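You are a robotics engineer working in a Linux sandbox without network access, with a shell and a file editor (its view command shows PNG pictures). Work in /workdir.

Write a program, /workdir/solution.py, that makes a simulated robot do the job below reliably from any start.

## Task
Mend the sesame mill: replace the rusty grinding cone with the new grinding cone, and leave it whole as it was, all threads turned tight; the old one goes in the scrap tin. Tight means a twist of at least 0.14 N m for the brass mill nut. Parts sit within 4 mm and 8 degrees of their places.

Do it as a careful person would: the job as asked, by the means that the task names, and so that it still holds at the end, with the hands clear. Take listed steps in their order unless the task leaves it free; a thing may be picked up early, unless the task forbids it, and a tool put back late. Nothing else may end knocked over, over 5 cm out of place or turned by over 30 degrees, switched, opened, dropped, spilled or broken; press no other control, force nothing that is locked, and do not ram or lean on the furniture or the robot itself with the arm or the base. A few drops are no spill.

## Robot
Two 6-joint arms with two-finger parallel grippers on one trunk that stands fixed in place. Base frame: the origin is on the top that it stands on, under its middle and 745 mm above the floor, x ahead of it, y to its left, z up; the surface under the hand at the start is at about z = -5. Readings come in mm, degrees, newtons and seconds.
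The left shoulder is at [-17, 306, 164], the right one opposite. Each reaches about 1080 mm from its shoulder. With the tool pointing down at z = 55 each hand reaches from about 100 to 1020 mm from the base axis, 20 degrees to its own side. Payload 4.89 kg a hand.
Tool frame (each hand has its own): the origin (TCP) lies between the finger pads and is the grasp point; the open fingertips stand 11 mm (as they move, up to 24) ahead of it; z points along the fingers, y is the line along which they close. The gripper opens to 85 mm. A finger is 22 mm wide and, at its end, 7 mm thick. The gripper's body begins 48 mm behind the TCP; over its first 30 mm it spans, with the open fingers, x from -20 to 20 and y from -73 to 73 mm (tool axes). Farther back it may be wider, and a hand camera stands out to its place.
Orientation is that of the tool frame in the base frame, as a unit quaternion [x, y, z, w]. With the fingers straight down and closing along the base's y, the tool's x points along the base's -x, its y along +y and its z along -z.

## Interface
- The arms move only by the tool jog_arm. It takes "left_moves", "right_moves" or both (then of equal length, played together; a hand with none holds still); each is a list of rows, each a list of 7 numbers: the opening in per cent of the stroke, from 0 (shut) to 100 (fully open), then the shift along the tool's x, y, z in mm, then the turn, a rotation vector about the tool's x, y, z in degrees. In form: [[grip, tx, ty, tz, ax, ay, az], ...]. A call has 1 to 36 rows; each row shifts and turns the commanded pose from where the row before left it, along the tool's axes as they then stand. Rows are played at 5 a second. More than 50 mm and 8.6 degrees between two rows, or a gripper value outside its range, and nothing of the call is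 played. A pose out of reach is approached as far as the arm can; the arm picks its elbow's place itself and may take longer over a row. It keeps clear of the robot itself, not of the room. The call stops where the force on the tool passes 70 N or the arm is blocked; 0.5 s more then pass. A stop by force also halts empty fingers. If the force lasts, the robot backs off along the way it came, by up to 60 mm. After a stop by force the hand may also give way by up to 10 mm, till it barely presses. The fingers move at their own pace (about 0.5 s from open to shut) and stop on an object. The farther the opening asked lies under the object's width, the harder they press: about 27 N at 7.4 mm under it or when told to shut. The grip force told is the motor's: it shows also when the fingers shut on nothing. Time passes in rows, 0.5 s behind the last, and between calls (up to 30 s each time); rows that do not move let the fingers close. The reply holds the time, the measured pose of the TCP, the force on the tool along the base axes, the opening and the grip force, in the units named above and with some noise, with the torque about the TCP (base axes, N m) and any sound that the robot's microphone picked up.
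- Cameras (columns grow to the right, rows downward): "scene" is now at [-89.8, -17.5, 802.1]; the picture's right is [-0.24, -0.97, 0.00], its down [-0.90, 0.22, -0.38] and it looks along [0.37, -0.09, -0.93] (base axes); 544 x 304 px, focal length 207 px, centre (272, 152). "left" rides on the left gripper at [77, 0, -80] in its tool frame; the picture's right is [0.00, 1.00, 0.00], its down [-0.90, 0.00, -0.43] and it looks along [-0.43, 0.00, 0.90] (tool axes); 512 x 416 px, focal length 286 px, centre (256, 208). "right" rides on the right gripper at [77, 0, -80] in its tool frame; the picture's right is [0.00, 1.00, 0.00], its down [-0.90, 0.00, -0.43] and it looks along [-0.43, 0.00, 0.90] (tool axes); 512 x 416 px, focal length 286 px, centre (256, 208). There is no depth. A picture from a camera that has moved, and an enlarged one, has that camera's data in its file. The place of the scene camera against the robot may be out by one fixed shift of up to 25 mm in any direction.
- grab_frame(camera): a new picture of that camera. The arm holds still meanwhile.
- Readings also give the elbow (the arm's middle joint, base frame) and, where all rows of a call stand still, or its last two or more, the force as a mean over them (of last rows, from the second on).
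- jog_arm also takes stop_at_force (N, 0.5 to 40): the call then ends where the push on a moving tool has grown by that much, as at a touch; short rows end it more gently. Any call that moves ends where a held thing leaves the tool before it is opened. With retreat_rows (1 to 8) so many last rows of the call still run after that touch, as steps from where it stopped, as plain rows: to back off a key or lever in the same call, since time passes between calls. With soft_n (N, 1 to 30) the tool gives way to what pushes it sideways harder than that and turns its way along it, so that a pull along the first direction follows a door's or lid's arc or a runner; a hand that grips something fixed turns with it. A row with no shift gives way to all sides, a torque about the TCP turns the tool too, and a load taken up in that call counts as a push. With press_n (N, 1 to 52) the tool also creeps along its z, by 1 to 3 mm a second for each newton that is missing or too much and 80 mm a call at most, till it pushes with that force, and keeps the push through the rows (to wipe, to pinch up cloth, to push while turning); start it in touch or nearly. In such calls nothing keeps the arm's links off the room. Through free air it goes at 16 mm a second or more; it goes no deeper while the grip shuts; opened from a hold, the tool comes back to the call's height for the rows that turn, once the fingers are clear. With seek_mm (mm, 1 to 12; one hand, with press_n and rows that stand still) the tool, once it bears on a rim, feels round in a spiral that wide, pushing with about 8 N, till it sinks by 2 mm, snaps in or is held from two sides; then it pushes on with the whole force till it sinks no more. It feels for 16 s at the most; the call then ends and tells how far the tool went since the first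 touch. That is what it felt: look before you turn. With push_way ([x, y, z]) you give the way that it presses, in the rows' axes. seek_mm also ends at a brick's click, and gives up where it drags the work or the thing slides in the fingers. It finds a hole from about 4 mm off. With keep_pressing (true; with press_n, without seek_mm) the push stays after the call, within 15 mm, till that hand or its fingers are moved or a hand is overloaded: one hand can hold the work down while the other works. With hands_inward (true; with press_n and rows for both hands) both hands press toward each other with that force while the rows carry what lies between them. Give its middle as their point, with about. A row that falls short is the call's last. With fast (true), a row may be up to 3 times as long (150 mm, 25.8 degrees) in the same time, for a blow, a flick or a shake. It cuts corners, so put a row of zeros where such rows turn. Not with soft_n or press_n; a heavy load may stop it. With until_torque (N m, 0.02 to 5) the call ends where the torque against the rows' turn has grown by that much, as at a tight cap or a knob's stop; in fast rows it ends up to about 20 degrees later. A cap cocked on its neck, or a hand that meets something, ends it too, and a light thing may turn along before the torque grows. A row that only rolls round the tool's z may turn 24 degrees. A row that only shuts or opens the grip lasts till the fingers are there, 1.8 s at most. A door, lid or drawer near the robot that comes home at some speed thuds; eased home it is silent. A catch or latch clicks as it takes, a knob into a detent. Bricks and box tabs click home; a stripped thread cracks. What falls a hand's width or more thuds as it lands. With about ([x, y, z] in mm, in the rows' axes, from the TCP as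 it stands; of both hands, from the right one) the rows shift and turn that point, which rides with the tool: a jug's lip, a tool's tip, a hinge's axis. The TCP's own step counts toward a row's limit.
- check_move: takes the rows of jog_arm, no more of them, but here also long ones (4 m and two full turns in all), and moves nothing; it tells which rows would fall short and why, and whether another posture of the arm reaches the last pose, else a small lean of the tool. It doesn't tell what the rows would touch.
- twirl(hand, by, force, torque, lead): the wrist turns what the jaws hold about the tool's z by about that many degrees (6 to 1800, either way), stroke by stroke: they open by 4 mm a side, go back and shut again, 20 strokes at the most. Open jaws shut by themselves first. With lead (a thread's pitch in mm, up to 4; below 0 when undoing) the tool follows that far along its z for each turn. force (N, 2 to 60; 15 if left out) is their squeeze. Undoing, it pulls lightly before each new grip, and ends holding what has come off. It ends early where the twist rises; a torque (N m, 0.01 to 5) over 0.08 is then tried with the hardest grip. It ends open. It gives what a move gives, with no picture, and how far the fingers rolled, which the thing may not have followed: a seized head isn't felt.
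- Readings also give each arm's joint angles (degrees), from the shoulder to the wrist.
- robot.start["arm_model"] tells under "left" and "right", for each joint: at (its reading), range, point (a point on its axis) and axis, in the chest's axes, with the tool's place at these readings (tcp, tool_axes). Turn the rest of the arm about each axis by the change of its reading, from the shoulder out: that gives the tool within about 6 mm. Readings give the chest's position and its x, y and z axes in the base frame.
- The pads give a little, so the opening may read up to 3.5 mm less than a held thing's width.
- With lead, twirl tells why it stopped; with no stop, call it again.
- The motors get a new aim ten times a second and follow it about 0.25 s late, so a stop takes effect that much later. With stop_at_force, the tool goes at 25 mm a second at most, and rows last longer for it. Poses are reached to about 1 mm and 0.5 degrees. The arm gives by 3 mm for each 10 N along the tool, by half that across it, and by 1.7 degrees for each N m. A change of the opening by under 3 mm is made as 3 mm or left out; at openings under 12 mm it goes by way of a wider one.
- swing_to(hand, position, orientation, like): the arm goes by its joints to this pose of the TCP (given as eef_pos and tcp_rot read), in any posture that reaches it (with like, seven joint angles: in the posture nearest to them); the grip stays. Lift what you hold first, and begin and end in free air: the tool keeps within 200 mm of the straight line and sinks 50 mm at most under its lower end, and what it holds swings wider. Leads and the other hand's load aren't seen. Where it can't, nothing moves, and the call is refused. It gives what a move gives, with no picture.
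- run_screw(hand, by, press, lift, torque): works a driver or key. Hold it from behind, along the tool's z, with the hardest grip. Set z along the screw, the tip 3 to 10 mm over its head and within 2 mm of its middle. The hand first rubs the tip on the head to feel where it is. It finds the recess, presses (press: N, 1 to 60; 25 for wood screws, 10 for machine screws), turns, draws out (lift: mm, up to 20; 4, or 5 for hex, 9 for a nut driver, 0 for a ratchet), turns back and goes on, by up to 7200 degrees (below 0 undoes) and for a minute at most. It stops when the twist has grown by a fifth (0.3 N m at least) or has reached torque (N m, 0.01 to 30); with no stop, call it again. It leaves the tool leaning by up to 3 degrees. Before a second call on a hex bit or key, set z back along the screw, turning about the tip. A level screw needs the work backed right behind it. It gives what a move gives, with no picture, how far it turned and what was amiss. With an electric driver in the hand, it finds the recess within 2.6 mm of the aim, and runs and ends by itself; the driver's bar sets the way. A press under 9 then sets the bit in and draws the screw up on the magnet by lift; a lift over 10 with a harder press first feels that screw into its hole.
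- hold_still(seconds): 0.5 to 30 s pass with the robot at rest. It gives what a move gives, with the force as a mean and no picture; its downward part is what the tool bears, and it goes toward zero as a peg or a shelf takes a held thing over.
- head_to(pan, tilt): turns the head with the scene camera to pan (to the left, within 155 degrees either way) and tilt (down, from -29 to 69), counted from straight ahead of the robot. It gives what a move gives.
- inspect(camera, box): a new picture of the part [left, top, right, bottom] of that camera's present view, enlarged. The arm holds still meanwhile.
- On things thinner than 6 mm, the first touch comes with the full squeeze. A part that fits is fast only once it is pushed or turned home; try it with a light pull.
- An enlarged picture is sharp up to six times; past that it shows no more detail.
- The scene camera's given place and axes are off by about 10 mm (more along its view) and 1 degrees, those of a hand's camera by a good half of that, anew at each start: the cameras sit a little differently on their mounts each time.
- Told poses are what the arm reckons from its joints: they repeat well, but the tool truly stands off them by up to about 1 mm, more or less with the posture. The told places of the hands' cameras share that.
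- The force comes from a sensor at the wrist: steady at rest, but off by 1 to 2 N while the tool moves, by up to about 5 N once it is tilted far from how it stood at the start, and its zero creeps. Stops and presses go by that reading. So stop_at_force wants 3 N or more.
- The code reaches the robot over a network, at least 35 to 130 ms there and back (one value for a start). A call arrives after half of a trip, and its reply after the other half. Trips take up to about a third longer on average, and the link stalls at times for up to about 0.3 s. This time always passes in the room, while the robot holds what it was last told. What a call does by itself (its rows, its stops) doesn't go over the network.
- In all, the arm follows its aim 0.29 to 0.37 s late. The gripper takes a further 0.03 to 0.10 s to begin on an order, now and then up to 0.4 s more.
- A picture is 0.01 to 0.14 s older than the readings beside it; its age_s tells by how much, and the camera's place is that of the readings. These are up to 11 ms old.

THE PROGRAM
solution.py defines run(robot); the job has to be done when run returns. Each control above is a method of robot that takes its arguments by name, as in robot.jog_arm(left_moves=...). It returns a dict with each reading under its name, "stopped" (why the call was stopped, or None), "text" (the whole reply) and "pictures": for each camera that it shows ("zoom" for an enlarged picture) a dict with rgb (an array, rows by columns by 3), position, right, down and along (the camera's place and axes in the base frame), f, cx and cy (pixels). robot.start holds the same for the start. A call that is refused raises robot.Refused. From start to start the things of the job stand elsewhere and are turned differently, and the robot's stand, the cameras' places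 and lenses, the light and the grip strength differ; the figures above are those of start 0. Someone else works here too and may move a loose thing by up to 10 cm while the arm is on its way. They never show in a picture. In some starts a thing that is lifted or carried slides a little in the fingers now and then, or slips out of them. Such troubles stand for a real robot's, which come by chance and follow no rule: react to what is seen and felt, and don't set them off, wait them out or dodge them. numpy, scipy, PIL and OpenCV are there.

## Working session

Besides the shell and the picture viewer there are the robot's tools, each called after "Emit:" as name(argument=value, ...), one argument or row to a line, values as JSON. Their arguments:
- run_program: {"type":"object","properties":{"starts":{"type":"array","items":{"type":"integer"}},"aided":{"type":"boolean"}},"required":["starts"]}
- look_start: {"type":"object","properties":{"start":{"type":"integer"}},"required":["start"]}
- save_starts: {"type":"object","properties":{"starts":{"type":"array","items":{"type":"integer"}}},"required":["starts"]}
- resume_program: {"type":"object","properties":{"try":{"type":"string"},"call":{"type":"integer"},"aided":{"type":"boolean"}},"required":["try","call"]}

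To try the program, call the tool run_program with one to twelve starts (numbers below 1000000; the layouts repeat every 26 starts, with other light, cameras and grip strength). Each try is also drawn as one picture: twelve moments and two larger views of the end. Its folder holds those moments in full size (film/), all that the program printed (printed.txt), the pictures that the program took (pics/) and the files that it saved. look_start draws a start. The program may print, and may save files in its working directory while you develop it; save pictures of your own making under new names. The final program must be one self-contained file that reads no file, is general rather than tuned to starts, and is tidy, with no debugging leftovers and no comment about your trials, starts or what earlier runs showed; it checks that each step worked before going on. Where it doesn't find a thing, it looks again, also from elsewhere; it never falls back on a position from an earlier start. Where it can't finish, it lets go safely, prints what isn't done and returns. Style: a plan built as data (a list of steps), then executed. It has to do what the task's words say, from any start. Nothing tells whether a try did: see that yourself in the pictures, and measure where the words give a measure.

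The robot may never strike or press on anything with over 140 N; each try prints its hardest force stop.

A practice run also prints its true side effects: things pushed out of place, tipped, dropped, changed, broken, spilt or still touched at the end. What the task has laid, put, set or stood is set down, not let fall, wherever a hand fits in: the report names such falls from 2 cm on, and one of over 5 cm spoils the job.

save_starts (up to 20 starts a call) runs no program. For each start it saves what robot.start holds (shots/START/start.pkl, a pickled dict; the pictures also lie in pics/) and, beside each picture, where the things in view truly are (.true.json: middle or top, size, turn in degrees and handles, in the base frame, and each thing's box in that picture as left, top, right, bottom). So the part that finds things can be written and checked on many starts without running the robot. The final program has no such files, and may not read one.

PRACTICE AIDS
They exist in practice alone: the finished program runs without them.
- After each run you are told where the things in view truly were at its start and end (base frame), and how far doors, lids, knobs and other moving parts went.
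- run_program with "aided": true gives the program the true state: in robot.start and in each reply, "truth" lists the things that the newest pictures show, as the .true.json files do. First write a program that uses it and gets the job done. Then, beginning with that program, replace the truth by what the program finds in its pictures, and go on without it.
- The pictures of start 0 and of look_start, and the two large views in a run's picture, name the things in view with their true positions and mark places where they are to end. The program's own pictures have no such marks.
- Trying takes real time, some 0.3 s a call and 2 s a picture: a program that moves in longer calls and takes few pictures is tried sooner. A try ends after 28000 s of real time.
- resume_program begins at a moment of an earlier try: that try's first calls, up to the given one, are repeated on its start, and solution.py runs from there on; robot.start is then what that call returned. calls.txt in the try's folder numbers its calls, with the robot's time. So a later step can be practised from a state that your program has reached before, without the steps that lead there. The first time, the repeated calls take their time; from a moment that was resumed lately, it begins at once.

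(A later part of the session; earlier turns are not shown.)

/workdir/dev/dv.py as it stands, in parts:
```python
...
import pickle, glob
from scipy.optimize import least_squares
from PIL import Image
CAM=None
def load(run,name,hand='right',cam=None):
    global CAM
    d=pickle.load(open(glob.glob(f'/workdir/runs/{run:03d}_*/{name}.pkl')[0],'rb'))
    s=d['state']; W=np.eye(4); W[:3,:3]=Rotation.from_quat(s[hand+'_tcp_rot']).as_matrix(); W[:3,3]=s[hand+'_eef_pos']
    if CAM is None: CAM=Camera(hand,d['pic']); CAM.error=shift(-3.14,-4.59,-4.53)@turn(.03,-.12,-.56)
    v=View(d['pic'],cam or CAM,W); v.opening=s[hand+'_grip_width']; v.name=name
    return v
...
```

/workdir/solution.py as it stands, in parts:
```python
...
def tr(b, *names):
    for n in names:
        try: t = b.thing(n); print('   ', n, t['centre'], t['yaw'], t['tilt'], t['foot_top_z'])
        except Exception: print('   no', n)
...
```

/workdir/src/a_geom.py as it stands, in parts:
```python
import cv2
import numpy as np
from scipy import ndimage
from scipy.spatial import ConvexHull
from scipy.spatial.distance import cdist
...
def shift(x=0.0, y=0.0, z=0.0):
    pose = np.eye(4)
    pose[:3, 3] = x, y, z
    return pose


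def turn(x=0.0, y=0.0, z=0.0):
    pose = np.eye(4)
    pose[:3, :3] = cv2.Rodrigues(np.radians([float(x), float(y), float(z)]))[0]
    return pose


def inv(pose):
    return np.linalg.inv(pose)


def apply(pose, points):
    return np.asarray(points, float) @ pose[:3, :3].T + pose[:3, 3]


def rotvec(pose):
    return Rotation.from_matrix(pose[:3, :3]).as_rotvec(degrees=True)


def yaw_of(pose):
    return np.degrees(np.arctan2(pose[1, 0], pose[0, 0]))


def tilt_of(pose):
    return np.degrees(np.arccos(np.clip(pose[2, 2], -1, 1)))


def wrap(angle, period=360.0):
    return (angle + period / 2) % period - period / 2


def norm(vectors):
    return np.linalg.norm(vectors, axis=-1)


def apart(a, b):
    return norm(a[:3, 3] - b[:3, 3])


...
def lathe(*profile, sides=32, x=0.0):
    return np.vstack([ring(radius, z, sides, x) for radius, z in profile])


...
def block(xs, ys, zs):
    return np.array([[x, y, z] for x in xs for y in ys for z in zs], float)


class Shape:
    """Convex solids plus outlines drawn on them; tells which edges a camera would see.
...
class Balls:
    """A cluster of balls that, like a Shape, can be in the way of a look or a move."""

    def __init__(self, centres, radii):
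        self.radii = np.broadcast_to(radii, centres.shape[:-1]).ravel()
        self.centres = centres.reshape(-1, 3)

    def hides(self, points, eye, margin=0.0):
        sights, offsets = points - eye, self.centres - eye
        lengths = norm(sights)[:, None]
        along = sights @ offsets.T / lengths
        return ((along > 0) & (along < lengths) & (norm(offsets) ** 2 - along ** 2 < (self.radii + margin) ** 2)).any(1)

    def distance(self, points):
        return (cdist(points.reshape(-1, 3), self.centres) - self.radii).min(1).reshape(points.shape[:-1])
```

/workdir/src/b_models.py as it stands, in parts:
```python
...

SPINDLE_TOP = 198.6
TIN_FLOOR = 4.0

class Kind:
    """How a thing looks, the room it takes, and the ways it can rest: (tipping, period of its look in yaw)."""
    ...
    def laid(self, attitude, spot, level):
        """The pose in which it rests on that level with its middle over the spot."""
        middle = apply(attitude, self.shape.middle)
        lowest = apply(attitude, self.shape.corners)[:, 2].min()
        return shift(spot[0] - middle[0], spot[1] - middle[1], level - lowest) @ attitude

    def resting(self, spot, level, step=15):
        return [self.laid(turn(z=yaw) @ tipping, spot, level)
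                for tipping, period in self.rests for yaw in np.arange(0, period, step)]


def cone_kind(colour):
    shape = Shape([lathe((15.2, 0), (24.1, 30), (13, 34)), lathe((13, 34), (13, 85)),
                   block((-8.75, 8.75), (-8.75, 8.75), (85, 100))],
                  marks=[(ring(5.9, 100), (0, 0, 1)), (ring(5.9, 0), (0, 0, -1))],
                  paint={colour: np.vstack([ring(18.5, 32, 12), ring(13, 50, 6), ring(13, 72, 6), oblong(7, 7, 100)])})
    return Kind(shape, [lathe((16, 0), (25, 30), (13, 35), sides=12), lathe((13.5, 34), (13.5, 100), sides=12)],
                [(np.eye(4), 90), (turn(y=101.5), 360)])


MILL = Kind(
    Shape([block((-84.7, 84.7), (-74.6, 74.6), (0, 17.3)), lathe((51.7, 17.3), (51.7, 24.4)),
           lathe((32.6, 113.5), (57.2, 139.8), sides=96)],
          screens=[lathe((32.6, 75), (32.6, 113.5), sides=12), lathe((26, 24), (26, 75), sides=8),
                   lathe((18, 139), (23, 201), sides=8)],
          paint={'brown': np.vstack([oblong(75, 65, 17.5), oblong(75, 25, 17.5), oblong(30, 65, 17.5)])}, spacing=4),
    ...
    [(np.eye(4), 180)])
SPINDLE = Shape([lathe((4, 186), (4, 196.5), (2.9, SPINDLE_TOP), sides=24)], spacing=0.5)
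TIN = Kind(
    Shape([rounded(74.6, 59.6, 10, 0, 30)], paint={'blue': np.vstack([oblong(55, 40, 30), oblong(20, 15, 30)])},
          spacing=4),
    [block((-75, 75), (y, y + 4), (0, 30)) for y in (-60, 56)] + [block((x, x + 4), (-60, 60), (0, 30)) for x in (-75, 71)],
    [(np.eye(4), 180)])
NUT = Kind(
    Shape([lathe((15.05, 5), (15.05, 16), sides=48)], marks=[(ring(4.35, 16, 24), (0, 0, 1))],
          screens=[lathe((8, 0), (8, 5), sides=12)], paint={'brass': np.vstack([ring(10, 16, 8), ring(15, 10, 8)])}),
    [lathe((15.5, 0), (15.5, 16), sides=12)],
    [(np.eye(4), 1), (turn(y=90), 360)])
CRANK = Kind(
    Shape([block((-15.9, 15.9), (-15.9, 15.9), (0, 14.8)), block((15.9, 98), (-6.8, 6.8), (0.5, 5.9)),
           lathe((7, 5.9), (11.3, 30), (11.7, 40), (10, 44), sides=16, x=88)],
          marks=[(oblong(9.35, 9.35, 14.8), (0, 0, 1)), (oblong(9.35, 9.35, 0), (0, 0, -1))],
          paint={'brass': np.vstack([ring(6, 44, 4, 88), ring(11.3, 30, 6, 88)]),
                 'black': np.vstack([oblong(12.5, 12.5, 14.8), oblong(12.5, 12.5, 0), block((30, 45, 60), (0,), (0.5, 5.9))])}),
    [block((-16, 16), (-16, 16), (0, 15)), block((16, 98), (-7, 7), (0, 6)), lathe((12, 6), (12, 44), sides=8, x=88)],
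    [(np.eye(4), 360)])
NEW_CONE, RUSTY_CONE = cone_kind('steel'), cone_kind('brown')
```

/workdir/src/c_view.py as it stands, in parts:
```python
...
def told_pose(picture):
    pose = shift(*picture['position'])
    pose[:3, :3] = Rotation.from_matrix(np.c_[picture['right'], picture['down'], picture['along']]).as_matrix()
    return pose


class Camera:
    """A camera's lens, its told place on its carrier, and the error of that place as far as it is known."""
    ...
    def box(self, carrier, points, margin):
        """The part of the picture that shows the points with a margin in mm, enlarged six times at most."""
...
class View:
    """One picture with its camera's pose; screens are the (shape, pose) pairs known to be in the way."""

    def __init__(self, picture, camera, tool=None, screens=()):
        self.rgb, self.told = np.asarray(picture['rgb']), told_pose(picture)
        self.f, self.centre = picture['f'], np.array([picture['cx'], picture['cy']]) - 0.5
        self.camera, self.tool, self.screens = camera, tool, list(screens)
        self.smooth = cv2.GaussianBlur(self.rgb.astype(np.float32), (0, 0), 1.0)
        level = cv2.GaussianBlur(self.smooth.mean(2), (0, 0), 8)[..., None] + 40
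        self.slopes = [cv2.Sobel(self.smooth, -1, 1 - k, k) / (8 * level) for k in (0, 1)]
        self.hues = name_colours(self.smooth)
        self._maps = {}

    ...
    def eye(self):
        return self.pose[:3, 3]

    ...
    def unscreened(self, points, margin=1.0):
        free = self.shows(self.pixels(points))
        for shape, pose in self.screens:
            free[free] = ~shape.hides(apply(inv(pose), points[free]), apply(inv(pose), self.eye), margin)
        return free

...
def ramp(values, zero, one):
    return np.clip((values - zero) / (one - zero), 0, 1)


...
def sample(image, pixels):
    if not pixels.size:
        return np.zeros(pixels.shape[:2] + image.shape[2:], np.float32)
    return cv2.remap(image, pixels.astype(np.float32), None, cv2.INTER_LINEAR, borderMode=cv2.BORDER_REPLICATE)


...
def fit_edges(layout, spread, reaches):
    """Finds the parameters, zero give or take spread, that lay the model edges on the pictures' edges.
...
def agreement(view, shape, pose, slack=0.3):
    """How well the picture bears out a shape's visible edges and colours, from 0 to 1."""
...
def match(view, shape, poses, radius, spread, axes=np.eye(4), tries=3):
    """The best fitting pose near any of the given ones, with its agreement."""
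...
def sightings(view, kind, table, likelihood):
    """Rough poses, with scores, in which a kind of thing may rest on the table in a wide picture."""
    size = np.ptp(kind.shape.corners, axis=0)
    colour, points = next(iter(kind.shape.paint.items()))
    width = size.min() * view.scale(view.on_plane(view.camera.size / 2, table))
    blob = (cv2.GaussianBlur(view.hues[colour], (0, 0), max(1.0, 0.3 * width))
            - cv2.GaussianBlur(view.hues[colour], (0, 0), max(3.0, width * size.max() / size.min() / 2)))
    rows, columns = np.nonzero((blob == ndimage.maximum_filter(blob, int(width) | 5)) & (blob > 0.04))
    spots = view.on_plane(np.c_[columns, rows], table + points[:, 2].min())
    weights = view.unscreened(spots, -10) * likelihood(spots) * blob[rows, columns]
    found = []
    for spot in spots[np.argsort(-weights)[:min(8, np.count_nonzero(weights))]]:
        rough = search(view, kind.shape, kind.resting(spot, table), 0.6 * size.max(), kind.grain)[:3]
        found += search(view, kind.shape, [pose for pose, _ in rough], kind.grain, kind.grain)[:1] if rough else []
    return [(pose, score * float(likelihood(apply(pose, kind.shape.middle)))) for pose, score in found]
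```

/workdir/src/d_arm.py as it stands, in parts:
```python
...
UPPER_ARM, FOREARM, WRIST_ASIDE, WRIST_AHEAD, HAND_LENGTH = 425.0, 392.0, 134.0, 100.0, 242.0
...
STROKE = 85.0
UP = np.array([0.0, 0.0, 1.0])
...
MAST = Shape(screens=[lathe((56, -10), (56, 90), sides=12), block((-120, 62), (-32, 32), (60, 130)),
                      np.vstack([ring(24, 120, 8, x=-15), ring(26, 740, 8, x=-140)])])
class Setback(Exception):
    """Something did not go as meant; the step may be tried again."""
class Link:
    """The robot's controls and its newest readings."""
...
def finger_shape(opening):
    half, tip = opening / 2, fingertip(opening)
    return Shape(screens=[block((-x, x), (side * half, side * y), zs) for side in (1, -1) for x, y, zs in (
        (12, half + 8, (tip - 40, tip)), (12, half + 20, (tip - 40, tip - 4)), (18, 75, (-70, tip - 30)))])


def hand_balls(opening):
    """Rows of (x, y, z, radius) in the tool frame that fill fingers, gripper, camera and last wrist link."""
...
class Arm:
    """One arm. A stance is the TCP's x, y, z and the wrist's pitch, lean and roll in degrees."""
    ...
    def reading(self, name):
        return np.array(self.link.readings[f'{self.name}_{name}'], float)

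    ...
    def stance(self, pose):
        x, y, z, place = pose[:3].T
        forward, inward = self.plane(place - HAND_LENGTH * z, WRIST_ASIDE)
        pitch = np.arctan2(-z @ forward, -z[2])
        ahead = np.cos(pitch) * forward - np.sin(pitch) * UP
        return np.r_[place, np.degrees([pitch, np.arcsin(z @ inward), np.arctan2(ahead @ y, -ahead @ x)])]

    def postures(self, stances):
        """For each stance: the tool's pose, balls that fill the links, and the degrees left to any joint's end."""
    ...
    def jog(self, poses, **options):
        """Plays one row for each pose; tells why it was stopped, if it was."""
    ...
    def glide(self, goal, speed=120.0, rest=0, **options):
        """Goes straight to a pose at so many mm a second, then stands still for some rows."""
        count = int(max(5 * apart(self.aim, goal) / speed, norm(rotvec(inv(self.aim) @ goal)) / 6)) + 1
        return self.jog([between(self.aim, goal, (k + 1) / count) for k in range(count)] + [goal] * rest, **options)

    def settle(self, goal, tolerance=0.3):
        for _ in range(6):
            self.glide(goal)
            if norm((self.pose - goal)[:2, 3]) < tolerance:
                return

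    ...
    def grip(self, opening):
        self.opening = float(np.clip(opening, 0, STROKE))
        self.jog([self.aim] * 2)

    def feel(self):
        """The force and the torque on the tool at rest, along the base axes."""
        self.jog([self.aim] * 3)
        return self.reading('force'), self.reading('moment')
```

View /tmp/m1.png

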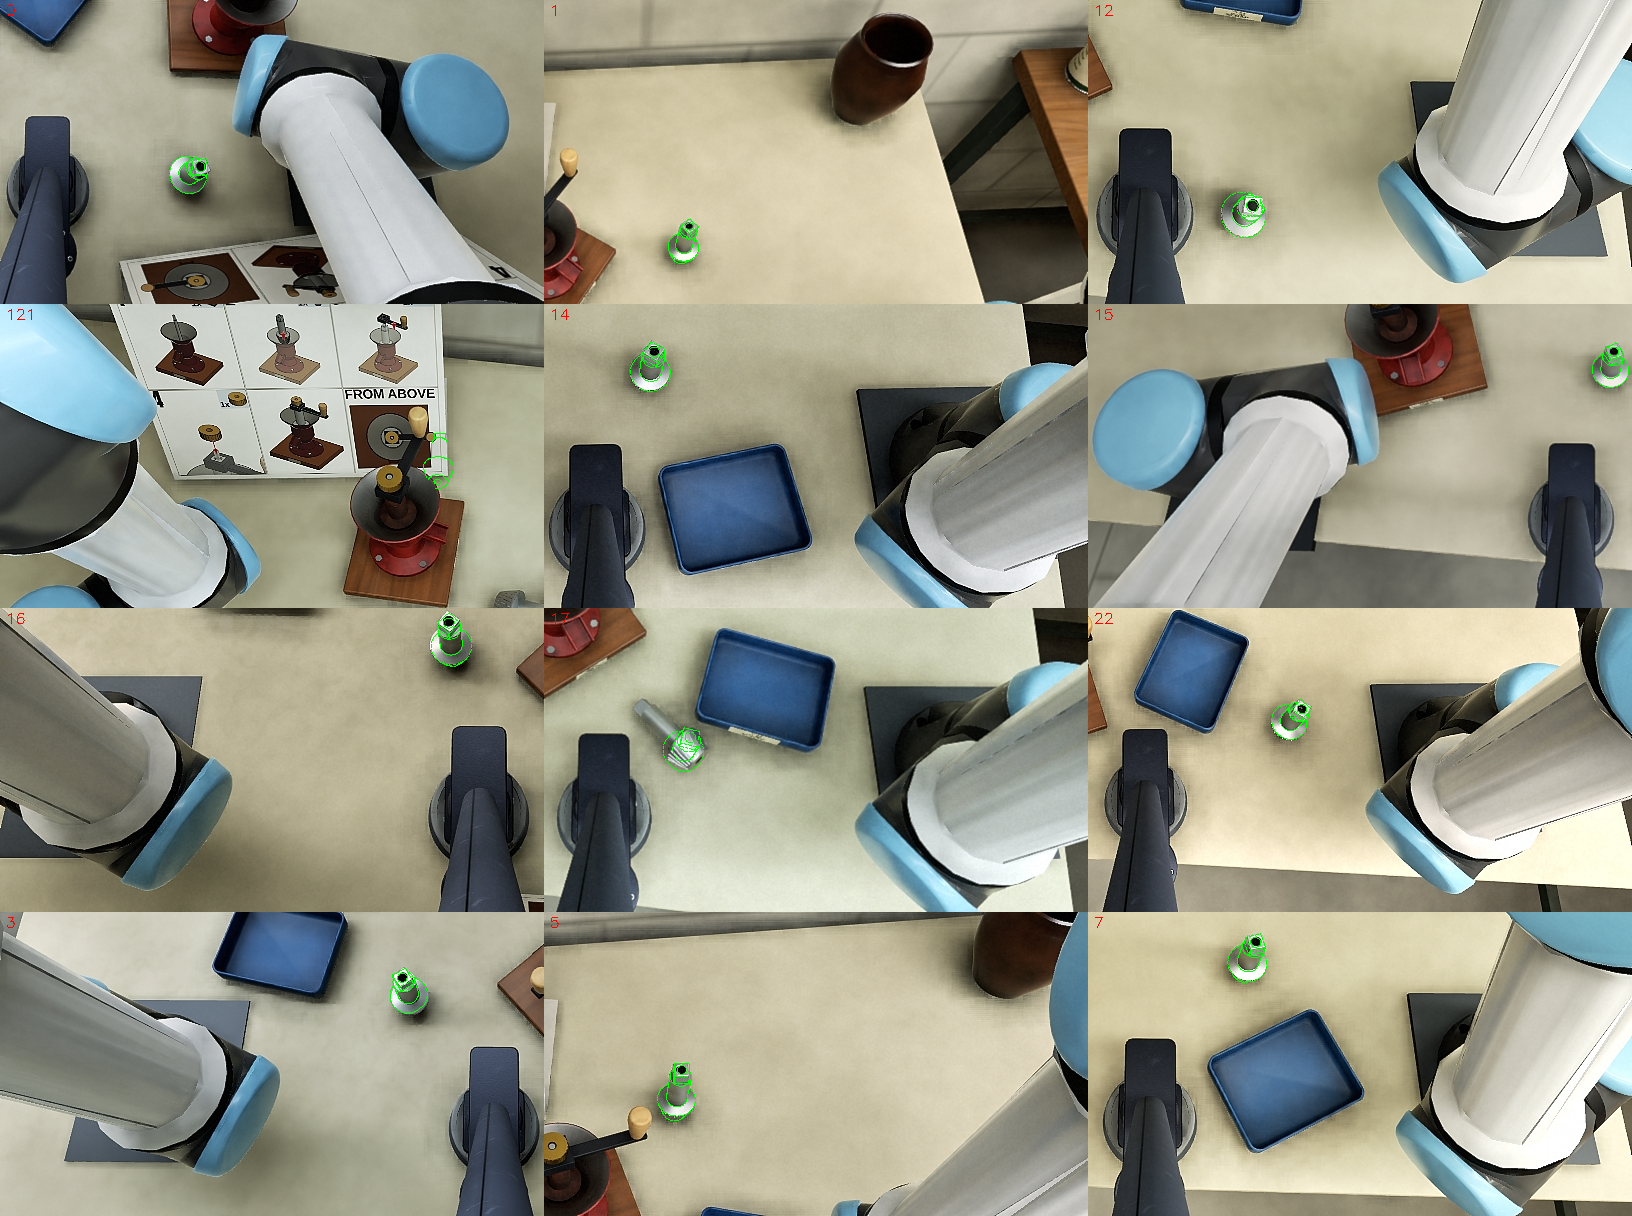

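View /tmp/m.png

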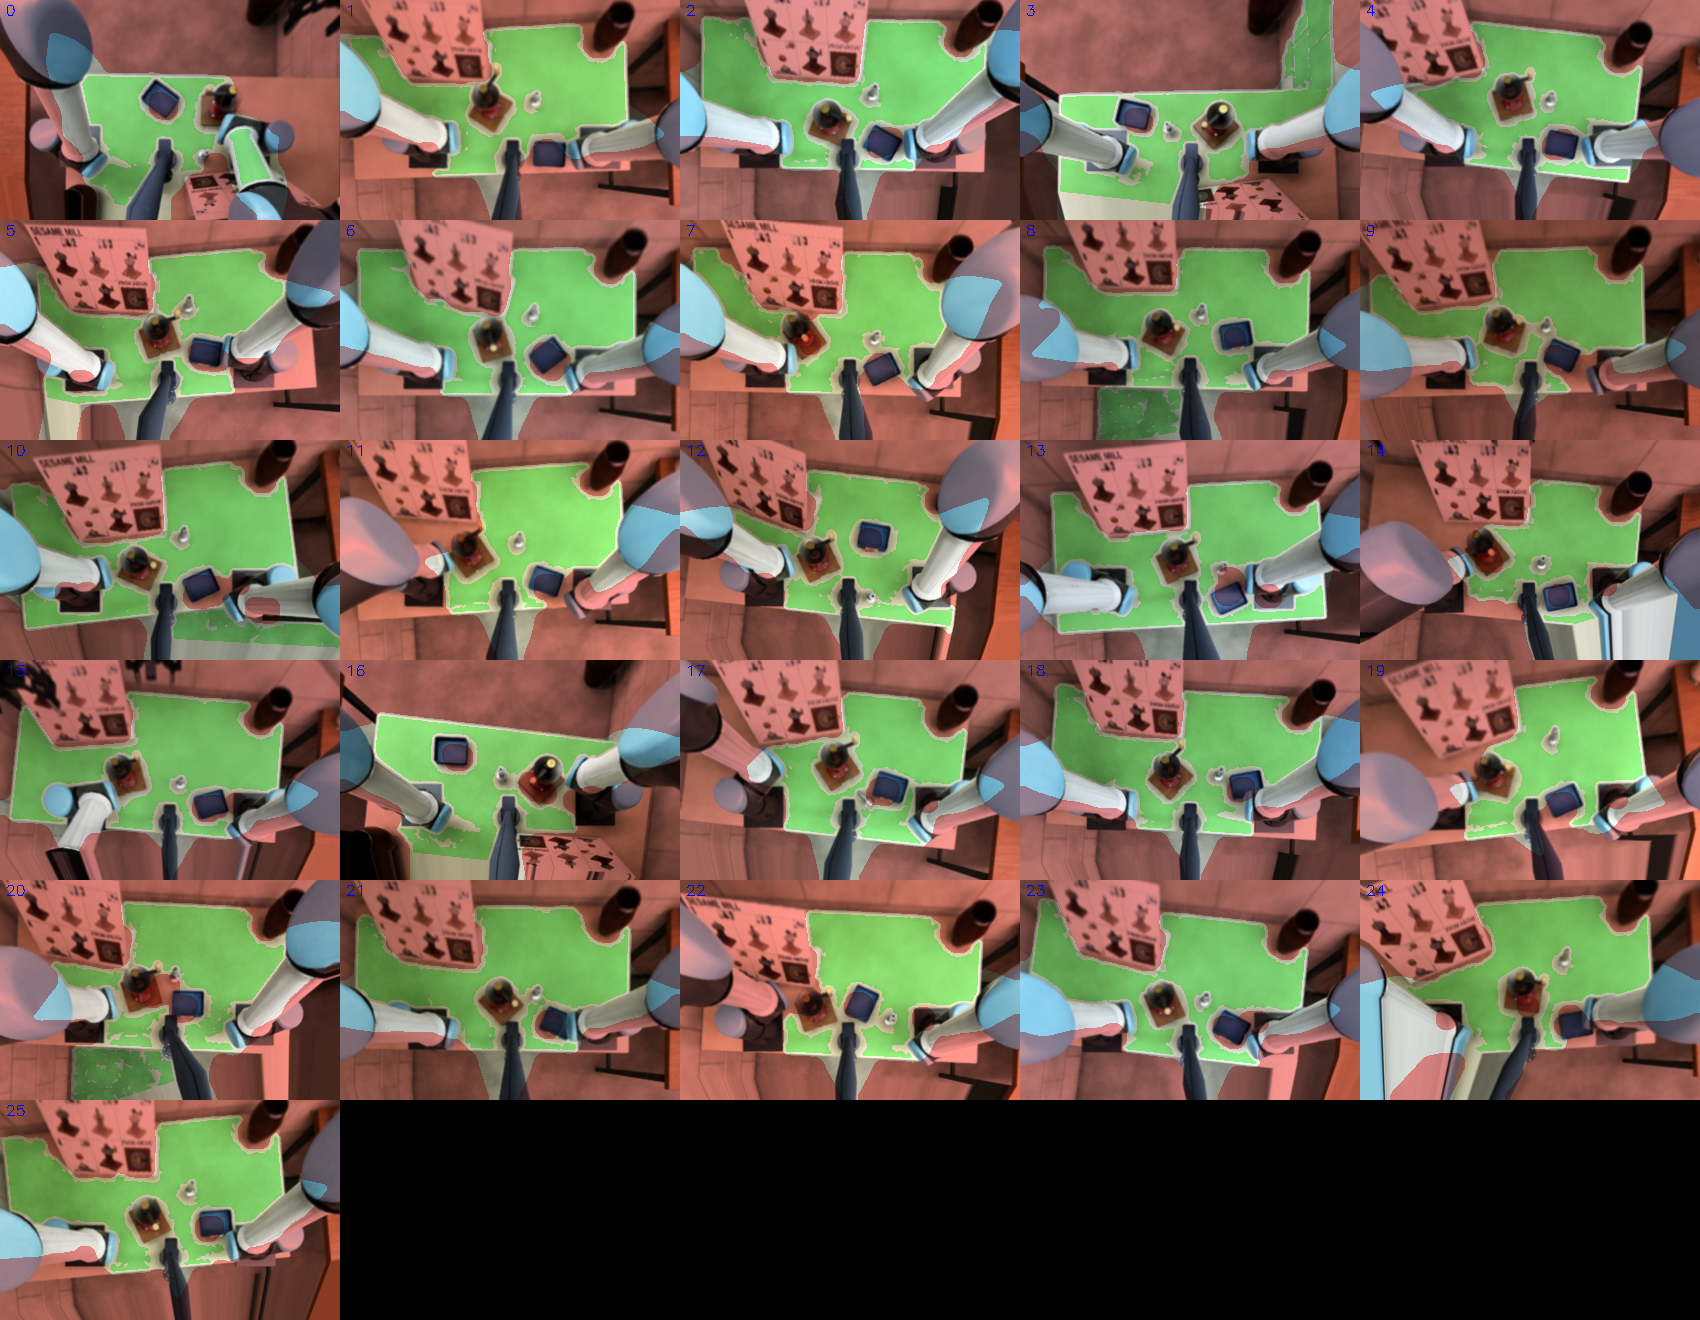

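```bash
cd /workdir && cat > src/e_world.py <<'E'
from d_arm import *

# ---------------------------------------------------------------- what is where

CELL = 5.0
GRID = np.stack(np.meshgrid(np.arange(-300, 800, CELL), np.arange(-850, 850, CELL), indexing='ij'), -1)


def signed_distance(mask):
    return CELL * (ndimage.distance_transform_edt(~mask) - ndimage.distance_transform_edt(mask))


def look_up(layer, points):
    cells = np.clip(np.rint((points[..., :2] - GRID[0, 0]) / CELL), 0, np.array(layer.shape) - 1).astype(int)
    return layer[cells[..., 0], cells[..., 1]]


class Ground:
    """The table: its level, where it is bare, and how far each place is from large things that are not table."""

    def __init__(self):
        self.level = -5.0
        self.bare, self.room = np.zeros(GRID.shape[:2], bool), np.full(GRID.shape[:2], 500.0)

    @property
    def points(self):
        return np.dstack([GRID, np.full(GRID.shape[:2], self.level)])

    def seen(self, view, margin):
        return view.unscreened(self.points.reshape(-1, 3), margin).reshape(self.bare.shape)

    def even(self, view):
        pixels = view.pixels(self.points)
        shade = cv2.GaussianBlur(np.log(sample(view.smooth, pixels) + 8), (0, 0), 0.8)
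        return (np.hypot(*np.gradient(shade, axis=(0, 1))).max(-1) < 0.025) & (sample(view.hues['table'], pixels) > 0.3)

    def chart(self, view, things):
        """Takes the even areas that reach up to the given things for the table."""
        areas, _ = ndimage.label(ndimage.binary_erosion(self.even(view) & self.seen(view, -10)))
        near = np.min([thing.distance(self.points) for thing in things], axis=0) < 45
        self.bare = ndimage.binary_dilation(np.isin(areas, 1 + np.flatnonzero(np.bincount(areas[near])[1:] > 15)))
        known = self.bare | near
        nearest = ndimage.distance_transform_edt(~(known | self.seen(view, 25)), return_indices=True)[1]
        self.room = signed_distance(signed_distance(~known[tuple(nearest)]) < -70) - 55

    def update(self, view):
        self.bare &= ~ndimage.binary_opening(self.seen(view, 15) & ~self.even(view))

    def likelihood(self, spots):
        """How likely a thing is to be met at these spots: most with bare table around them."""
        within = ((spots[..., :2] > GRID[0, 0]) & (spots[..., :2] < GRID[-1, -1])).all(-1)
        surround = cv2.GaussianBlur(self.bare.astype(np.float32), (0, 0), 40 / CELL)
        return within * (0.25 + 0.75 * ramp(look_up(surround, spots), 0.05, 0.45))

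    def distance(self, points):
        height = points[..., 2] - self.level
        return np.maximum(look_up(self.room, points) + 0.3 * height, height - 280)


class Thing:
    """A thing of the job and its pose in the base frame, which is None while it is not known."""

    def __init__(self, name, kind):
        self.name, self.kind, self.pose = name, kind, None

    @property
    def middle(self):
        return apply(self.pose, self.kind.shape.middle)

    def distance(self, points):
        return self.kind.bulk.distance(apply(inv(self.pose), points))


class Bench:
    """All that is known of the robot and the things; arm is the one at work, and held is the part in its hand."""

    def __init__(self, robot):
        self.link = Link(robot)
        self.arm, self.idle = Arm(self.link, 'right'), Arm(self.link, 'left')
        self.head = Camera('scene', robot.start['pictures']['scene'])
        self.ground = Ground()
        self.things = {name: Thing(name, kind) for name, kind in KINDS.items()}
        self.mill, self.tin, self.nut, self.crank = (self.things[name] for name in ('mill', 'scrap tin', 'nut', 'crank'))
        self.held, self.hold = None, np.eye(4)

    def standing(self, but=None):
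        return [thing for thing in self.things.values() if thing.pose is not None and thing not in (but, self.held)]

    def seat(self, part):
        return self.mill.pose @ shift(z=part.kind.seat)

    def on_spindle(self, pose):
        local = inv(self.mill.pose) @ pose
        return norm(local[:2, 3]) < 8 and 70 < local[2, 3] < SPINDLE_TOP

    def in_tin(self, point):
        return self.tin.pose is not None and bool((abs(apply(inv(self.tin.pose), point)[:2]) < (70, 55)).all())

    def note(self, thing, pose):
        """Takes down a thing's new pose; what sits on the mill or in the tin goes along."""
        if thing in (self.mill, self.tin) and thing.pose is not None:
            if abs(wrap(yaw_of(pose) - yaw_of(thing.pose))) > 90:
                pose = pose @ turn(z=180)
            for part in self.standing(but=thing):
                if self.on_spindle(part.pose) if thing is self.mill else self.in_tin(part.middle):
                    part.pose = pose @ inv(thing.pose) @ part.pose
        thing.pose = pose

    def balls(self, arm, stances, load=True):
        """For each stance, rows of (x, y, z, radius) that fill the links and the hand, and the joints' slack."""
        tools, links, slack = arm.postures(stances)
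        holding = arm is self.arm and self.held
        hand = hand_balls(arm.width if holding else arm.opening)
        if holding and load:
            points = self.held.kind.shape.points
            points = apply(self.hold, points[::len(points) // 50])
            hand = np.vstack([hand, np.c_[points, np.full(len(points), 4.0)]])
        centres = np.einsum('nij,kj->nki', tools[:, :3, :3], hand[:, :3]) + tools[:, None, :3, 3]
        return links, np.dstack([centres, np.broadcast_to(hand[:, 3], centres.shape[:2])]), slack

    def body(self, arm):
        return Balls(*self.balls(arm, arm.stance(arm.pose)[None])[:2])

    def screens(self, camera, sought):
        screens = [(thing.kind.bulk, thing.pose) for thing in self.standing(but=sought)]
        screens += [(MAST, np.eye(4)), (self.body(self.idle), np.eye(4))]
        if camera is self.head:
            return screens + [(self.body(self.arm), np.eye(4))]
        if self.held not in (None, sought):
            screens.append((self.held.kind.bulk, self.arm.pose @ self.hold))
        links = self.arm.postures(self.arm.stance(self.arm.pose)[None])[1]
        return screens + [(Balls(links), np.eye(4)), (finger_shape(self.arm.width), self.arm.pose)]

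    def picture(self, camera, sought=None, box=None):
        if box is None:
            picture = self.link.call('grab_frame', camera=camera.name)['pictures'][camera.name]
        else:
            picture = self.link.call('inspect', camera=camera.name, box=np.rint(box).astype(int).tolist())['pictures']['zoom']
        if camera is self.head:
            camera.mount = told_pose(picture)
        return View(picture, camera, self.screens(camera, sought))

    def close_up(self, camera, thing, poses, margin):
        points = np.vstack([apply(pose, thing.kind.shape.corners) for pose in poses])
        return self.picture(camera, thing, camera.box(np.eye(4) if camera is self.head else self.arm.pose, points, margin))
E
cat > src/f_move.py <<'E'
from e_world import *

# ---------------------------------------------------------------- moving clear of everything


def least_gap(obstacle, balls):
    return (obstacle.distance(balls[..., :3]) - balls[..., 3]).min(-1)


def crowding(bench, arm, stances, obstacles, load=True):
    """For each stance, the least gap to an obstacle or a joint's end, and a cost that grows as any gap shrinks."""
    links, hand, slack = bench.balls(arm, stances, load)
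    moving, trunk = np.concatenate([links[:, 2:], hand], 1), links[:, None, :9]
    gaps = [least_gap(obstacle, moving) for obstacle in (MAST, *obstacles)]
    gaps.append((moving[..., 2] - moving[..., 3]).min(1) - bench.ground.level)
    gaps.append((norm(hand[:, :, None, :3] - trunk[..., :3]) - hand[:, :, None, 3] - trunk[..., 3]).min((1, 2)))
    gaps = np.array([*gaps, 2 * slack])
    unknown = ramp(least_gap(bench.ground, np.concatenate([links[:, -4:], hand], 1)), 30, -60)
    return gaps.min(0), np.exp(-np.maximum(gaps, -50) / 12).sum(0) + unknown


def rate(bench, arm, poses, but=None):
    """The cost of bringing the hand to these poses in turn; infinite if it cannot be at one of them."""
    stances = np.array([arm.stance(pose) for pose in (arm.aim, *poses)])
    gaps, costs = crowding(bench, arm, stances[1:], bench.standing(but), load=False)
    turning = abs(np.diff(stances[:, 3:], axis=0)).sum()
    return costs.sum() + turning / 600 if gaps.min() > 0 else np.inf


def stepped(corners, fineness=1):
    """The stances, one a row, along straight legs between corners, with a halt at each."""
    legs = [corners[0][None]]
    for start, end in zip(corners, corners[1:]):
        rows = int(np.ceil(max(norm((end - start)[:3]) / 42, abs(end - start)[3:].sum() / 8 + norm((end - start)[:2]) / 60)))
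        if rows:
            legs += [np.linspace(start, end, rows * fineness + 1)[1:], np.tile(end, (fineness, 1))]
    return np.vstack(legs)


def ways(arm, start, end):
    yield [start, end]
    outward = ((start + end) / 2)[:2] - arm.shoulder[:2]
    for height in (130, 200, 270, 340, 410, 480):
        if height > min(start[2], end[2]):
            up, over = (np.r_[stance[:2], max(stance[2], height), stance[3:]] for stance in (start, end))
            yield [start, up, over, end]
            for place in (arm.shoulder[:2] + 450 * outward / norm(outward), arm.shoulder[:2] + (300, 300 * arm.side)):
                yield [start, up, np.r_[place, height, start[3:]], np.r_[place, height, end[3:]], over, end]


def best_way(bench, arm, candidates, obstacles):
    """The cheapest list of corners that is nowhere much tighter than at its ends, with its cost."""
    best = np.inf, None
    for corners in candidates:
        stances = stepped(corners, 3)
        if 0.05 * len(stances) < best[0]:
            gaps, costs = crowding(bench, arm, stances, obstacles)
            if gaps.min() > min(gaps[0], gaps[-1], 8) - 2 and (costs + 0.05).sum() < best[0]:
                best = (costs + 0.05).sum(), corners
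    return best


def follow(arm, corners):
    if corners is None:
        raise Setback(f'the {arm.name} arm has no clear way')
    poses = list(arm.postures(stepped(corners))[0])
    stopped = arm.jog(poses[1:] or poses)
    if stopped or apart(arm.pose, poses[-1]) > 8:
        raise Setback(f'the {arm.name} hand did not get there: {stopped or "it fell short"}')


def make_way(bench, swept):
    """Moves the idle arm off the room that the working arm needs."""
    idle = bench.idle
    start = idle.stance(idle.aim)

    def room(stance):
        return least_gap(swept, np.concatenate(bench.balls(idle, stance[None])[:2], 1))[0]

    if room(start) > 35:
        return
    options = [(150 * np.exp(-room(start) / 25), [start])]
    for heading, reach, height in product(range(-50, 61, 10), (220, 380), (450, 580)):
        place = idle.shoulder + apply(turn(z=idle.side * heading), (reach, idle.side * WRIST_ASIDE, 0))
        end = np.r_[place[:2], height, 0, 0, start[5]]
        if room(end) > max(room(start), 5):
            corners = [start, np.r_[start[:2], max(start[2], 400), start[3:]], end]
            cost, _ = best_way(bench, idle, [corners], [*bench.standing(), bench.body(bench.arm)])
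            options.append((cost / 3 + 150 * np.exp(-room(end) / 25), corners))
    corners = min(options, key=lambda option: option[0])[1]
    if room(corners[-1]) < 5:
        raise Setback(f'the {idle.name} arm cannot get out of the way')
    if len(corners) > 1:
        follow(idle, corners)


def travel(bench, pose, then=()):
    """Brings the working hand to a pose; then lists poses that it will go on to, which also need room."""
    arm = bench.arm
    stump = Balls(np.array([[*bench.idle.shoulder, 90.0]]))
    _, corners = best_way(bench, arm, ways(arm, arm.stance(arm.aim), arm.stance(pose)), [*bench.standing(), stump])
    if corners is not None:
        stances = np.vstack([stepped(corners), *map(arm.stance, then)])
        make_way(bench, Balls(*bench.balls(arm, stances)[:2]))
    follow(arm, corners)


def facing(arm, point, distance, wrist):
    """The tool's pose that has the point that far ahead of it, with this pitch, lean and roll."""
    return arm.postures(np.r_[point, wrist][None])[0][0] @ shift(z=-distance)


def all_round(arm, point):
    return [facing(arm, point, 0, (0, 0, roll)) for roll in range(-150, 151, 30)]


def hover(bench, point, distance):
    """Brings the hand over a point, turned as suits the arm best."""
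    poses = [shift(z=distance) @ pose for pose in all_round(bench.arm, point)]
    travel(bench, min(poses, key=lambda pose: rate(bench, bench.arm, [pose])))
E
cat > src/g_look.py <<'E'
from f_move import *

# ---------------------------------------------------------------- finding and measuring

SEEN = 0.42


def measure(bench, camera, thing, poses, radius):
    """Takes a close-up and fits the thing within radius mm of any of the poses: the pose and its agreement."""
    view = bench.close_up(camera, thing, poses, radius + 3)
    fits = []
    for tilt in {round(tilt_of(pose) / 20) for pose in poses}:
        alike = [pose for pose in poses if round(tilt_of(pose) / 20) == tilt]
        if tilt:
            spread = 10, 10, 0.5, 3, 3, 10
        elif thing is not bench.mill and bench.on_spindle(alike[0]):
            spread = 5, 5, 3, 1, 1, 10
        else:
            spread = 10, 10, 0.003 if camera.calibrated else 5, 0.003, 0.003, 10
        fits.append(match(view, thing.kind.shape, alike, radius, spread))
    return max(fits, key=lambda fit: fit[1])


def resting_poses(bench, thing, spot):
    floor = TIN_FLOOR if thing is not bench.tin and bench.in_tin(spot) else 0
    return thing.kind.resting(spot, bench.ground.level + floor)


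def spot(bench, camera, thing, boxes=(None,)):
    """Looks all over these parts of a camera's view for a thing; tells whether it was found."""
    found = [sighting for box in boxes for sighting in
             sightings(bench.picture(camera, thing, box), thing.kind, bench.ground.level, bench.ground.likelihood)]
    places, fits = [], [(None, SEEN)]
    for pose, score in sorted(found, key=lambda sighting: -sighting[1]):
        place = apply(pose, thing.kind.shape.middle)
        if score > 0.08 and len(places) < 4 and fits[-1][1] < 0.6 and all(norm(place - other) > 30 for other in places):
            places.append(place)
            fits.append(measure(bench, camera, thing, resting_poses(bench, thing, place), 25))
    pose, _ = max(fits, key=lambda fit: fit[1])
    if pose is not None:
        bench.note(thing, pose)
    return pose is not None


def tiles(camera):
    return [np.r_[left, top, left + 0.4, top + 0.4] * np.tile(camera.size, 2)
            for left, top in product((0.14, 0.46), (0.13, 0.45))]


def find(bench, thing):
    """Searches for a thing with the head camera, then with the hand camera from above the table."""
    large = thing in (bench.mill, bench.tin)
    if spot(bench, bench.head, thing, (None,) if large else tiles(bench.head)):
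        return
    raise Setback(f'the {thing.name} is nowhere to be seen')


def confirm(bench, thing, radius=12):
    """Measures a thing anew with the hand camera; tells whether it is in view."""
    camera, pose = bench.arm.camera, thing.pose
    if thing in (bench.mill, bench.tin):
        poses = [pose @ turn(z=yaw) for yaw in (0, -5, 5)]
    elif bench.on_spindle(pose):
        if not confirm(bench, bench.mill):
            find(bench, bench.mill)
        poses, radius = [thing.pose @ turn(z=yaw) for yaw in thing.kind.yaws], 4
    else:
        poses = [pose, *resting_poses(bench, thing, thing.middle)]
    pose, score = measure(bench, camera, thing, poses, radius)
    if score > SEEN:
        bench.note(thing, pose)
    return score > SEEN or spot(bench, camera, thing)


def survey(bench):
    """Finds the things roughly, with the head camera."""
    mill, crank = bench.mill, bench.crank
    find(bench, mill)
    pose, _ = measure(bench, bench.head, crank, [bench.seat(crank) @ turn(z=yaw) for yaw in range(0, 360, 6)], 6)
    if abs(yaw_of(inv(mill.pose) @ pose)) > 90:
        mill.pose = mill.pose @ turn(z=180)
    for part in (bench.nut, bench.things['rusty cone']):
        part.pose = bench.seat(part)
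    crank.pose = bench.seat(crank) @ turn(z=yaw_of(inv(mill.pose) @ pose))
    find(bench, bench.tin)
    bench.ground.chart(bench.picture(bench.head), [mill, bench.tin])
    find(bench, bench.things['new cone'])


def fit_camera(views, sights, level_pose):
    """The hand camera's error and the mill's pose that agree with every view; sights are the mill's poses as seen."""
    camera, shape = views[0].camera, MILL.shape

    def unpack(values):
        return (camera.error @ shift(*values[:3]) @ turn(*values[3:6]),
                shift(*values[6:9]) @ level_pose @ turn(z=values[9]))

    def misses(values):
        error, pose = unpack(values)
        return np.concatenate([(view.pixels(apply(pose, shape.points[::20]), view.told @ error)
                                - view.pixels(apply(sight, shape.points[::20]))).ravel() for view, sight in zip(views, sights)])

    def layout(values):
        error, pose = unpack(rough + values)
        return [(view, view.told @ error, shape, pose) for view in views]

    rough = least_squares(misses, np.zeros(10)).x
    return unpack(rough + fit_edges(layout, np.full(10, 3.0), (3, 2, 1.5, 1, 1)))


def calibrate(bench):
    """Looks at the mill from several sides to learn how the hand camera sits, and so where the mill truly stands."""
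    arm, mill = bench.arm, bench.mill
    arm.opening = STROKE

    def lookouts(pitch, lean):
        return [facing(arm, apply(mill.pose, (0, 0, HOPPER_TOP)), distance, (tip * pitch, tip * lean, roll))
                for distance, tip, roll in ((230, 0, 0), (135, 0, -90), (150, 1, -30), (150, -1, 30), (135, 0, 90))]

    tipping = min(((22, 0), (0, 22), (16, 16), (16, -16)), key=lambda pair: rate(bench, arm, lookouts(*pair)))
    views, sights = [], []
    for index in range(5):
        travel(bench, lookouts(*tipping)[index], lookouts(*tipping))
        view = bench.picture(arm.camera, mill)
        sight, score = match(view, MILL.shape, [mill.pose @ turn(z=yaw) for yaw in range(-12, 13, 4)],
                             30 if index else 60, (10, 10, 10, 1, 1, 10))
        if score < SEEN:
            find(bench, mill)
            raise Setback('the mill is not where it was')
        views.append(view)
        sights.append(sight)
        bench.note(mill, shift(*sight[:3, 3]) @ turn(z=yaw_of(sight)))
    alone = [agreement(view, MILL.shape, sight) for view, sight in zip(views, sights)]
    before = arm.camera.error
    arm.camera.error, pose = fit_camera(views, sights, mill.pose)
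    if any(agreement(view, MILL.shape, pose) < 0.75 * score for view, score in zip(views, alone)):
        arm.camera.error = before
        raise Setback('the views of the mill do not agree')
    arm.camera.calibrated, bench.ground.level = True, pose[2, 3]
    bench.note(mill, pose)


def take_bearings(bench):
    """Picks the arm with most room, calibrates its camera, and corrects the head camera by it."""
    sites = [thing.middle + 120 * UP for thing in (bench.mill, bench.tin, bench.things['new cone'])]

    def bother(arm):
        at_mill, *others = (sorted(rate(bench, arm, [pose]) for pose in all_round(arm, site)) for site in sites)
        return min(at_mill[-1], 20) + sum(min(costs[0], 5) for costs in others)

    bench.arm, bench.idle = sorted((bench.arm, bench.idle), key=bother)
    overview = bench.picture(bench.head)
    sight, score = measure(bench, bench.head, bench.mill, [bench.mill.pose], 45)
    calibrate(bench)
    offset = shift(*(bench.mill.pose - sight)[:3, 3])
    if score > SEEN and apart(bench.mill.pose, sight) < 60:
        bench.head.error = inv(overview.told) @ offset @ overview.pose
        for thing in bench.standing(but=bench.mill):
            if not bench.on_spindle(thing.pose):
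                thing.pose = offset @ thing.pose
        overview.screens[:len(bench.standing())] = [(thing.kind.bulk, thing.pose) for thing in bench.standing()]
        bench.ground.chart(overview, [bench.mill, bench.tin])
E
cat > src/h_steps.py <<'E'
from g_look import *

# ---------------------------------------------------------------- where parts go


class Aside:
    """Bare table near the mill."""

    name = 'on the table'

    @staticmethod
    def goals(bench, part):
        ground, arm = bench.ground, bench.arm
        points = ground.points[::3, ::3].reshape(-1, 3)
        room = np.min([look_up(signed_distance(~ground.bare), points) + 15,
                       *(thing.distance(points + 20 * UP) for thing in bench.standing(but=part))], axis=0)
        room -= np.ptp(part.kind.shape.corners[:, 0]) / 2
        cost = (norm(points - bench.mill.pose[:3, 3]) + 4 * np.maximum(85 - room, 0)
                + 3 * np.maximum(330 - norm((points - arm.shoulder)[:, :2]), 0)
                + 3 * np.maximum(380 - norm((points - bench.idle.shoulder)[:, :2]), 0))
        if room.max() < 15:
            raise Setback(f'there is no room on the table for the {part.name}')
        best = points[np.where(room < 15, np.inf, cost).argmin()]
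        return [part.kind.laid(turn(z=yaw), best, ground.level) for yaw in range(0, 360, 30)]

    @staticmethod
    def recheck(bench, part, goal):
        bench.ground.update(bench.picture(bench.arm.camera))
        return goal if look_up(bench.ground.bare, apply(goal, part.kind.shape.points)).all() else None

    @staticmethod
    def entry(part):
        return 0.0

    @staticmethod
    def holds(bench, part):
        return not bench.on_spindle(part.pose)


class InTin:
    """The floor of the scrap tin."""

    name = 'in the scrap tin'

    @staticmethod
    def goals(bench, part):
        return [bench.tin.pose @ shift(x, y, TIN_FLOOR) @ turn(z=yaw)
                for x, y, yaw in product((-12, 12), (-5, 5), range(0, 360, 30))]

    @staticmethod
    def recheck(bench, part, goal):
        return follow_up(bench, bench.tin, goal)

    @staticmethod
    def entry(part):
        return 0.0

    @staticmethod
    def holds(bench, part):
        return bench.in_tin(part.middle)


class OnMill:
    """The part's seat on the spindle."""

    name = 'on the mill'

    @staticmethod
    def goals(bench, part):
        seat = bench.seat(part) @ shift(z=NUT_TRAVEL if part is bench.nut else 0)
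        return [seat @ turn(z=yaw) for yaw in range(0, 360, part.kind.symmetry)]

    @staticmethod
    def recheck(bench, part, goal):
        goal = follow_up(bench, bench.mill, goal)
        if goal is not None and part is bench.crank:
            square = inv(goal) @ bench.things['new cone'].pose @ shift(z=100)
            goal = goal @ shift(*square[:2, 3]) @ turn(z=wrap(yaw_of(square), 90))
        return goal

    @staticmethod
    def entry(part):
        return part.kind.entry

    @staticmethod
    def holds(bench, part):
        offset = inv(bench.seat(part)) @ part.pose
        return (norm(offset[:2, 3]) < 3 and -3 < offset[2, 3] < 3 + (NUT_TRAVEL if part is bench.nut else 0)
                and tilt_of(offset) < 7.5)


def follow_up(bench, thing, goal):
    """The goal as it has moved with the thing that it belongs to, or None if that has gone far."""
    before = thing.pose
    if not confirm(bench, thing):
        find(bench, thing)
        return None
    return thing.pose @ inv(before) @ goal if apart(before, thing.pose) < 20 else None


# ---------------------------------------------------------------- handling

HOVER = 55.0
GUARD = 10.0


def keep_hold(bench):
    part = bench.held
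    if bench.arm.width < 10:
        bench.held, part.pose = None, None
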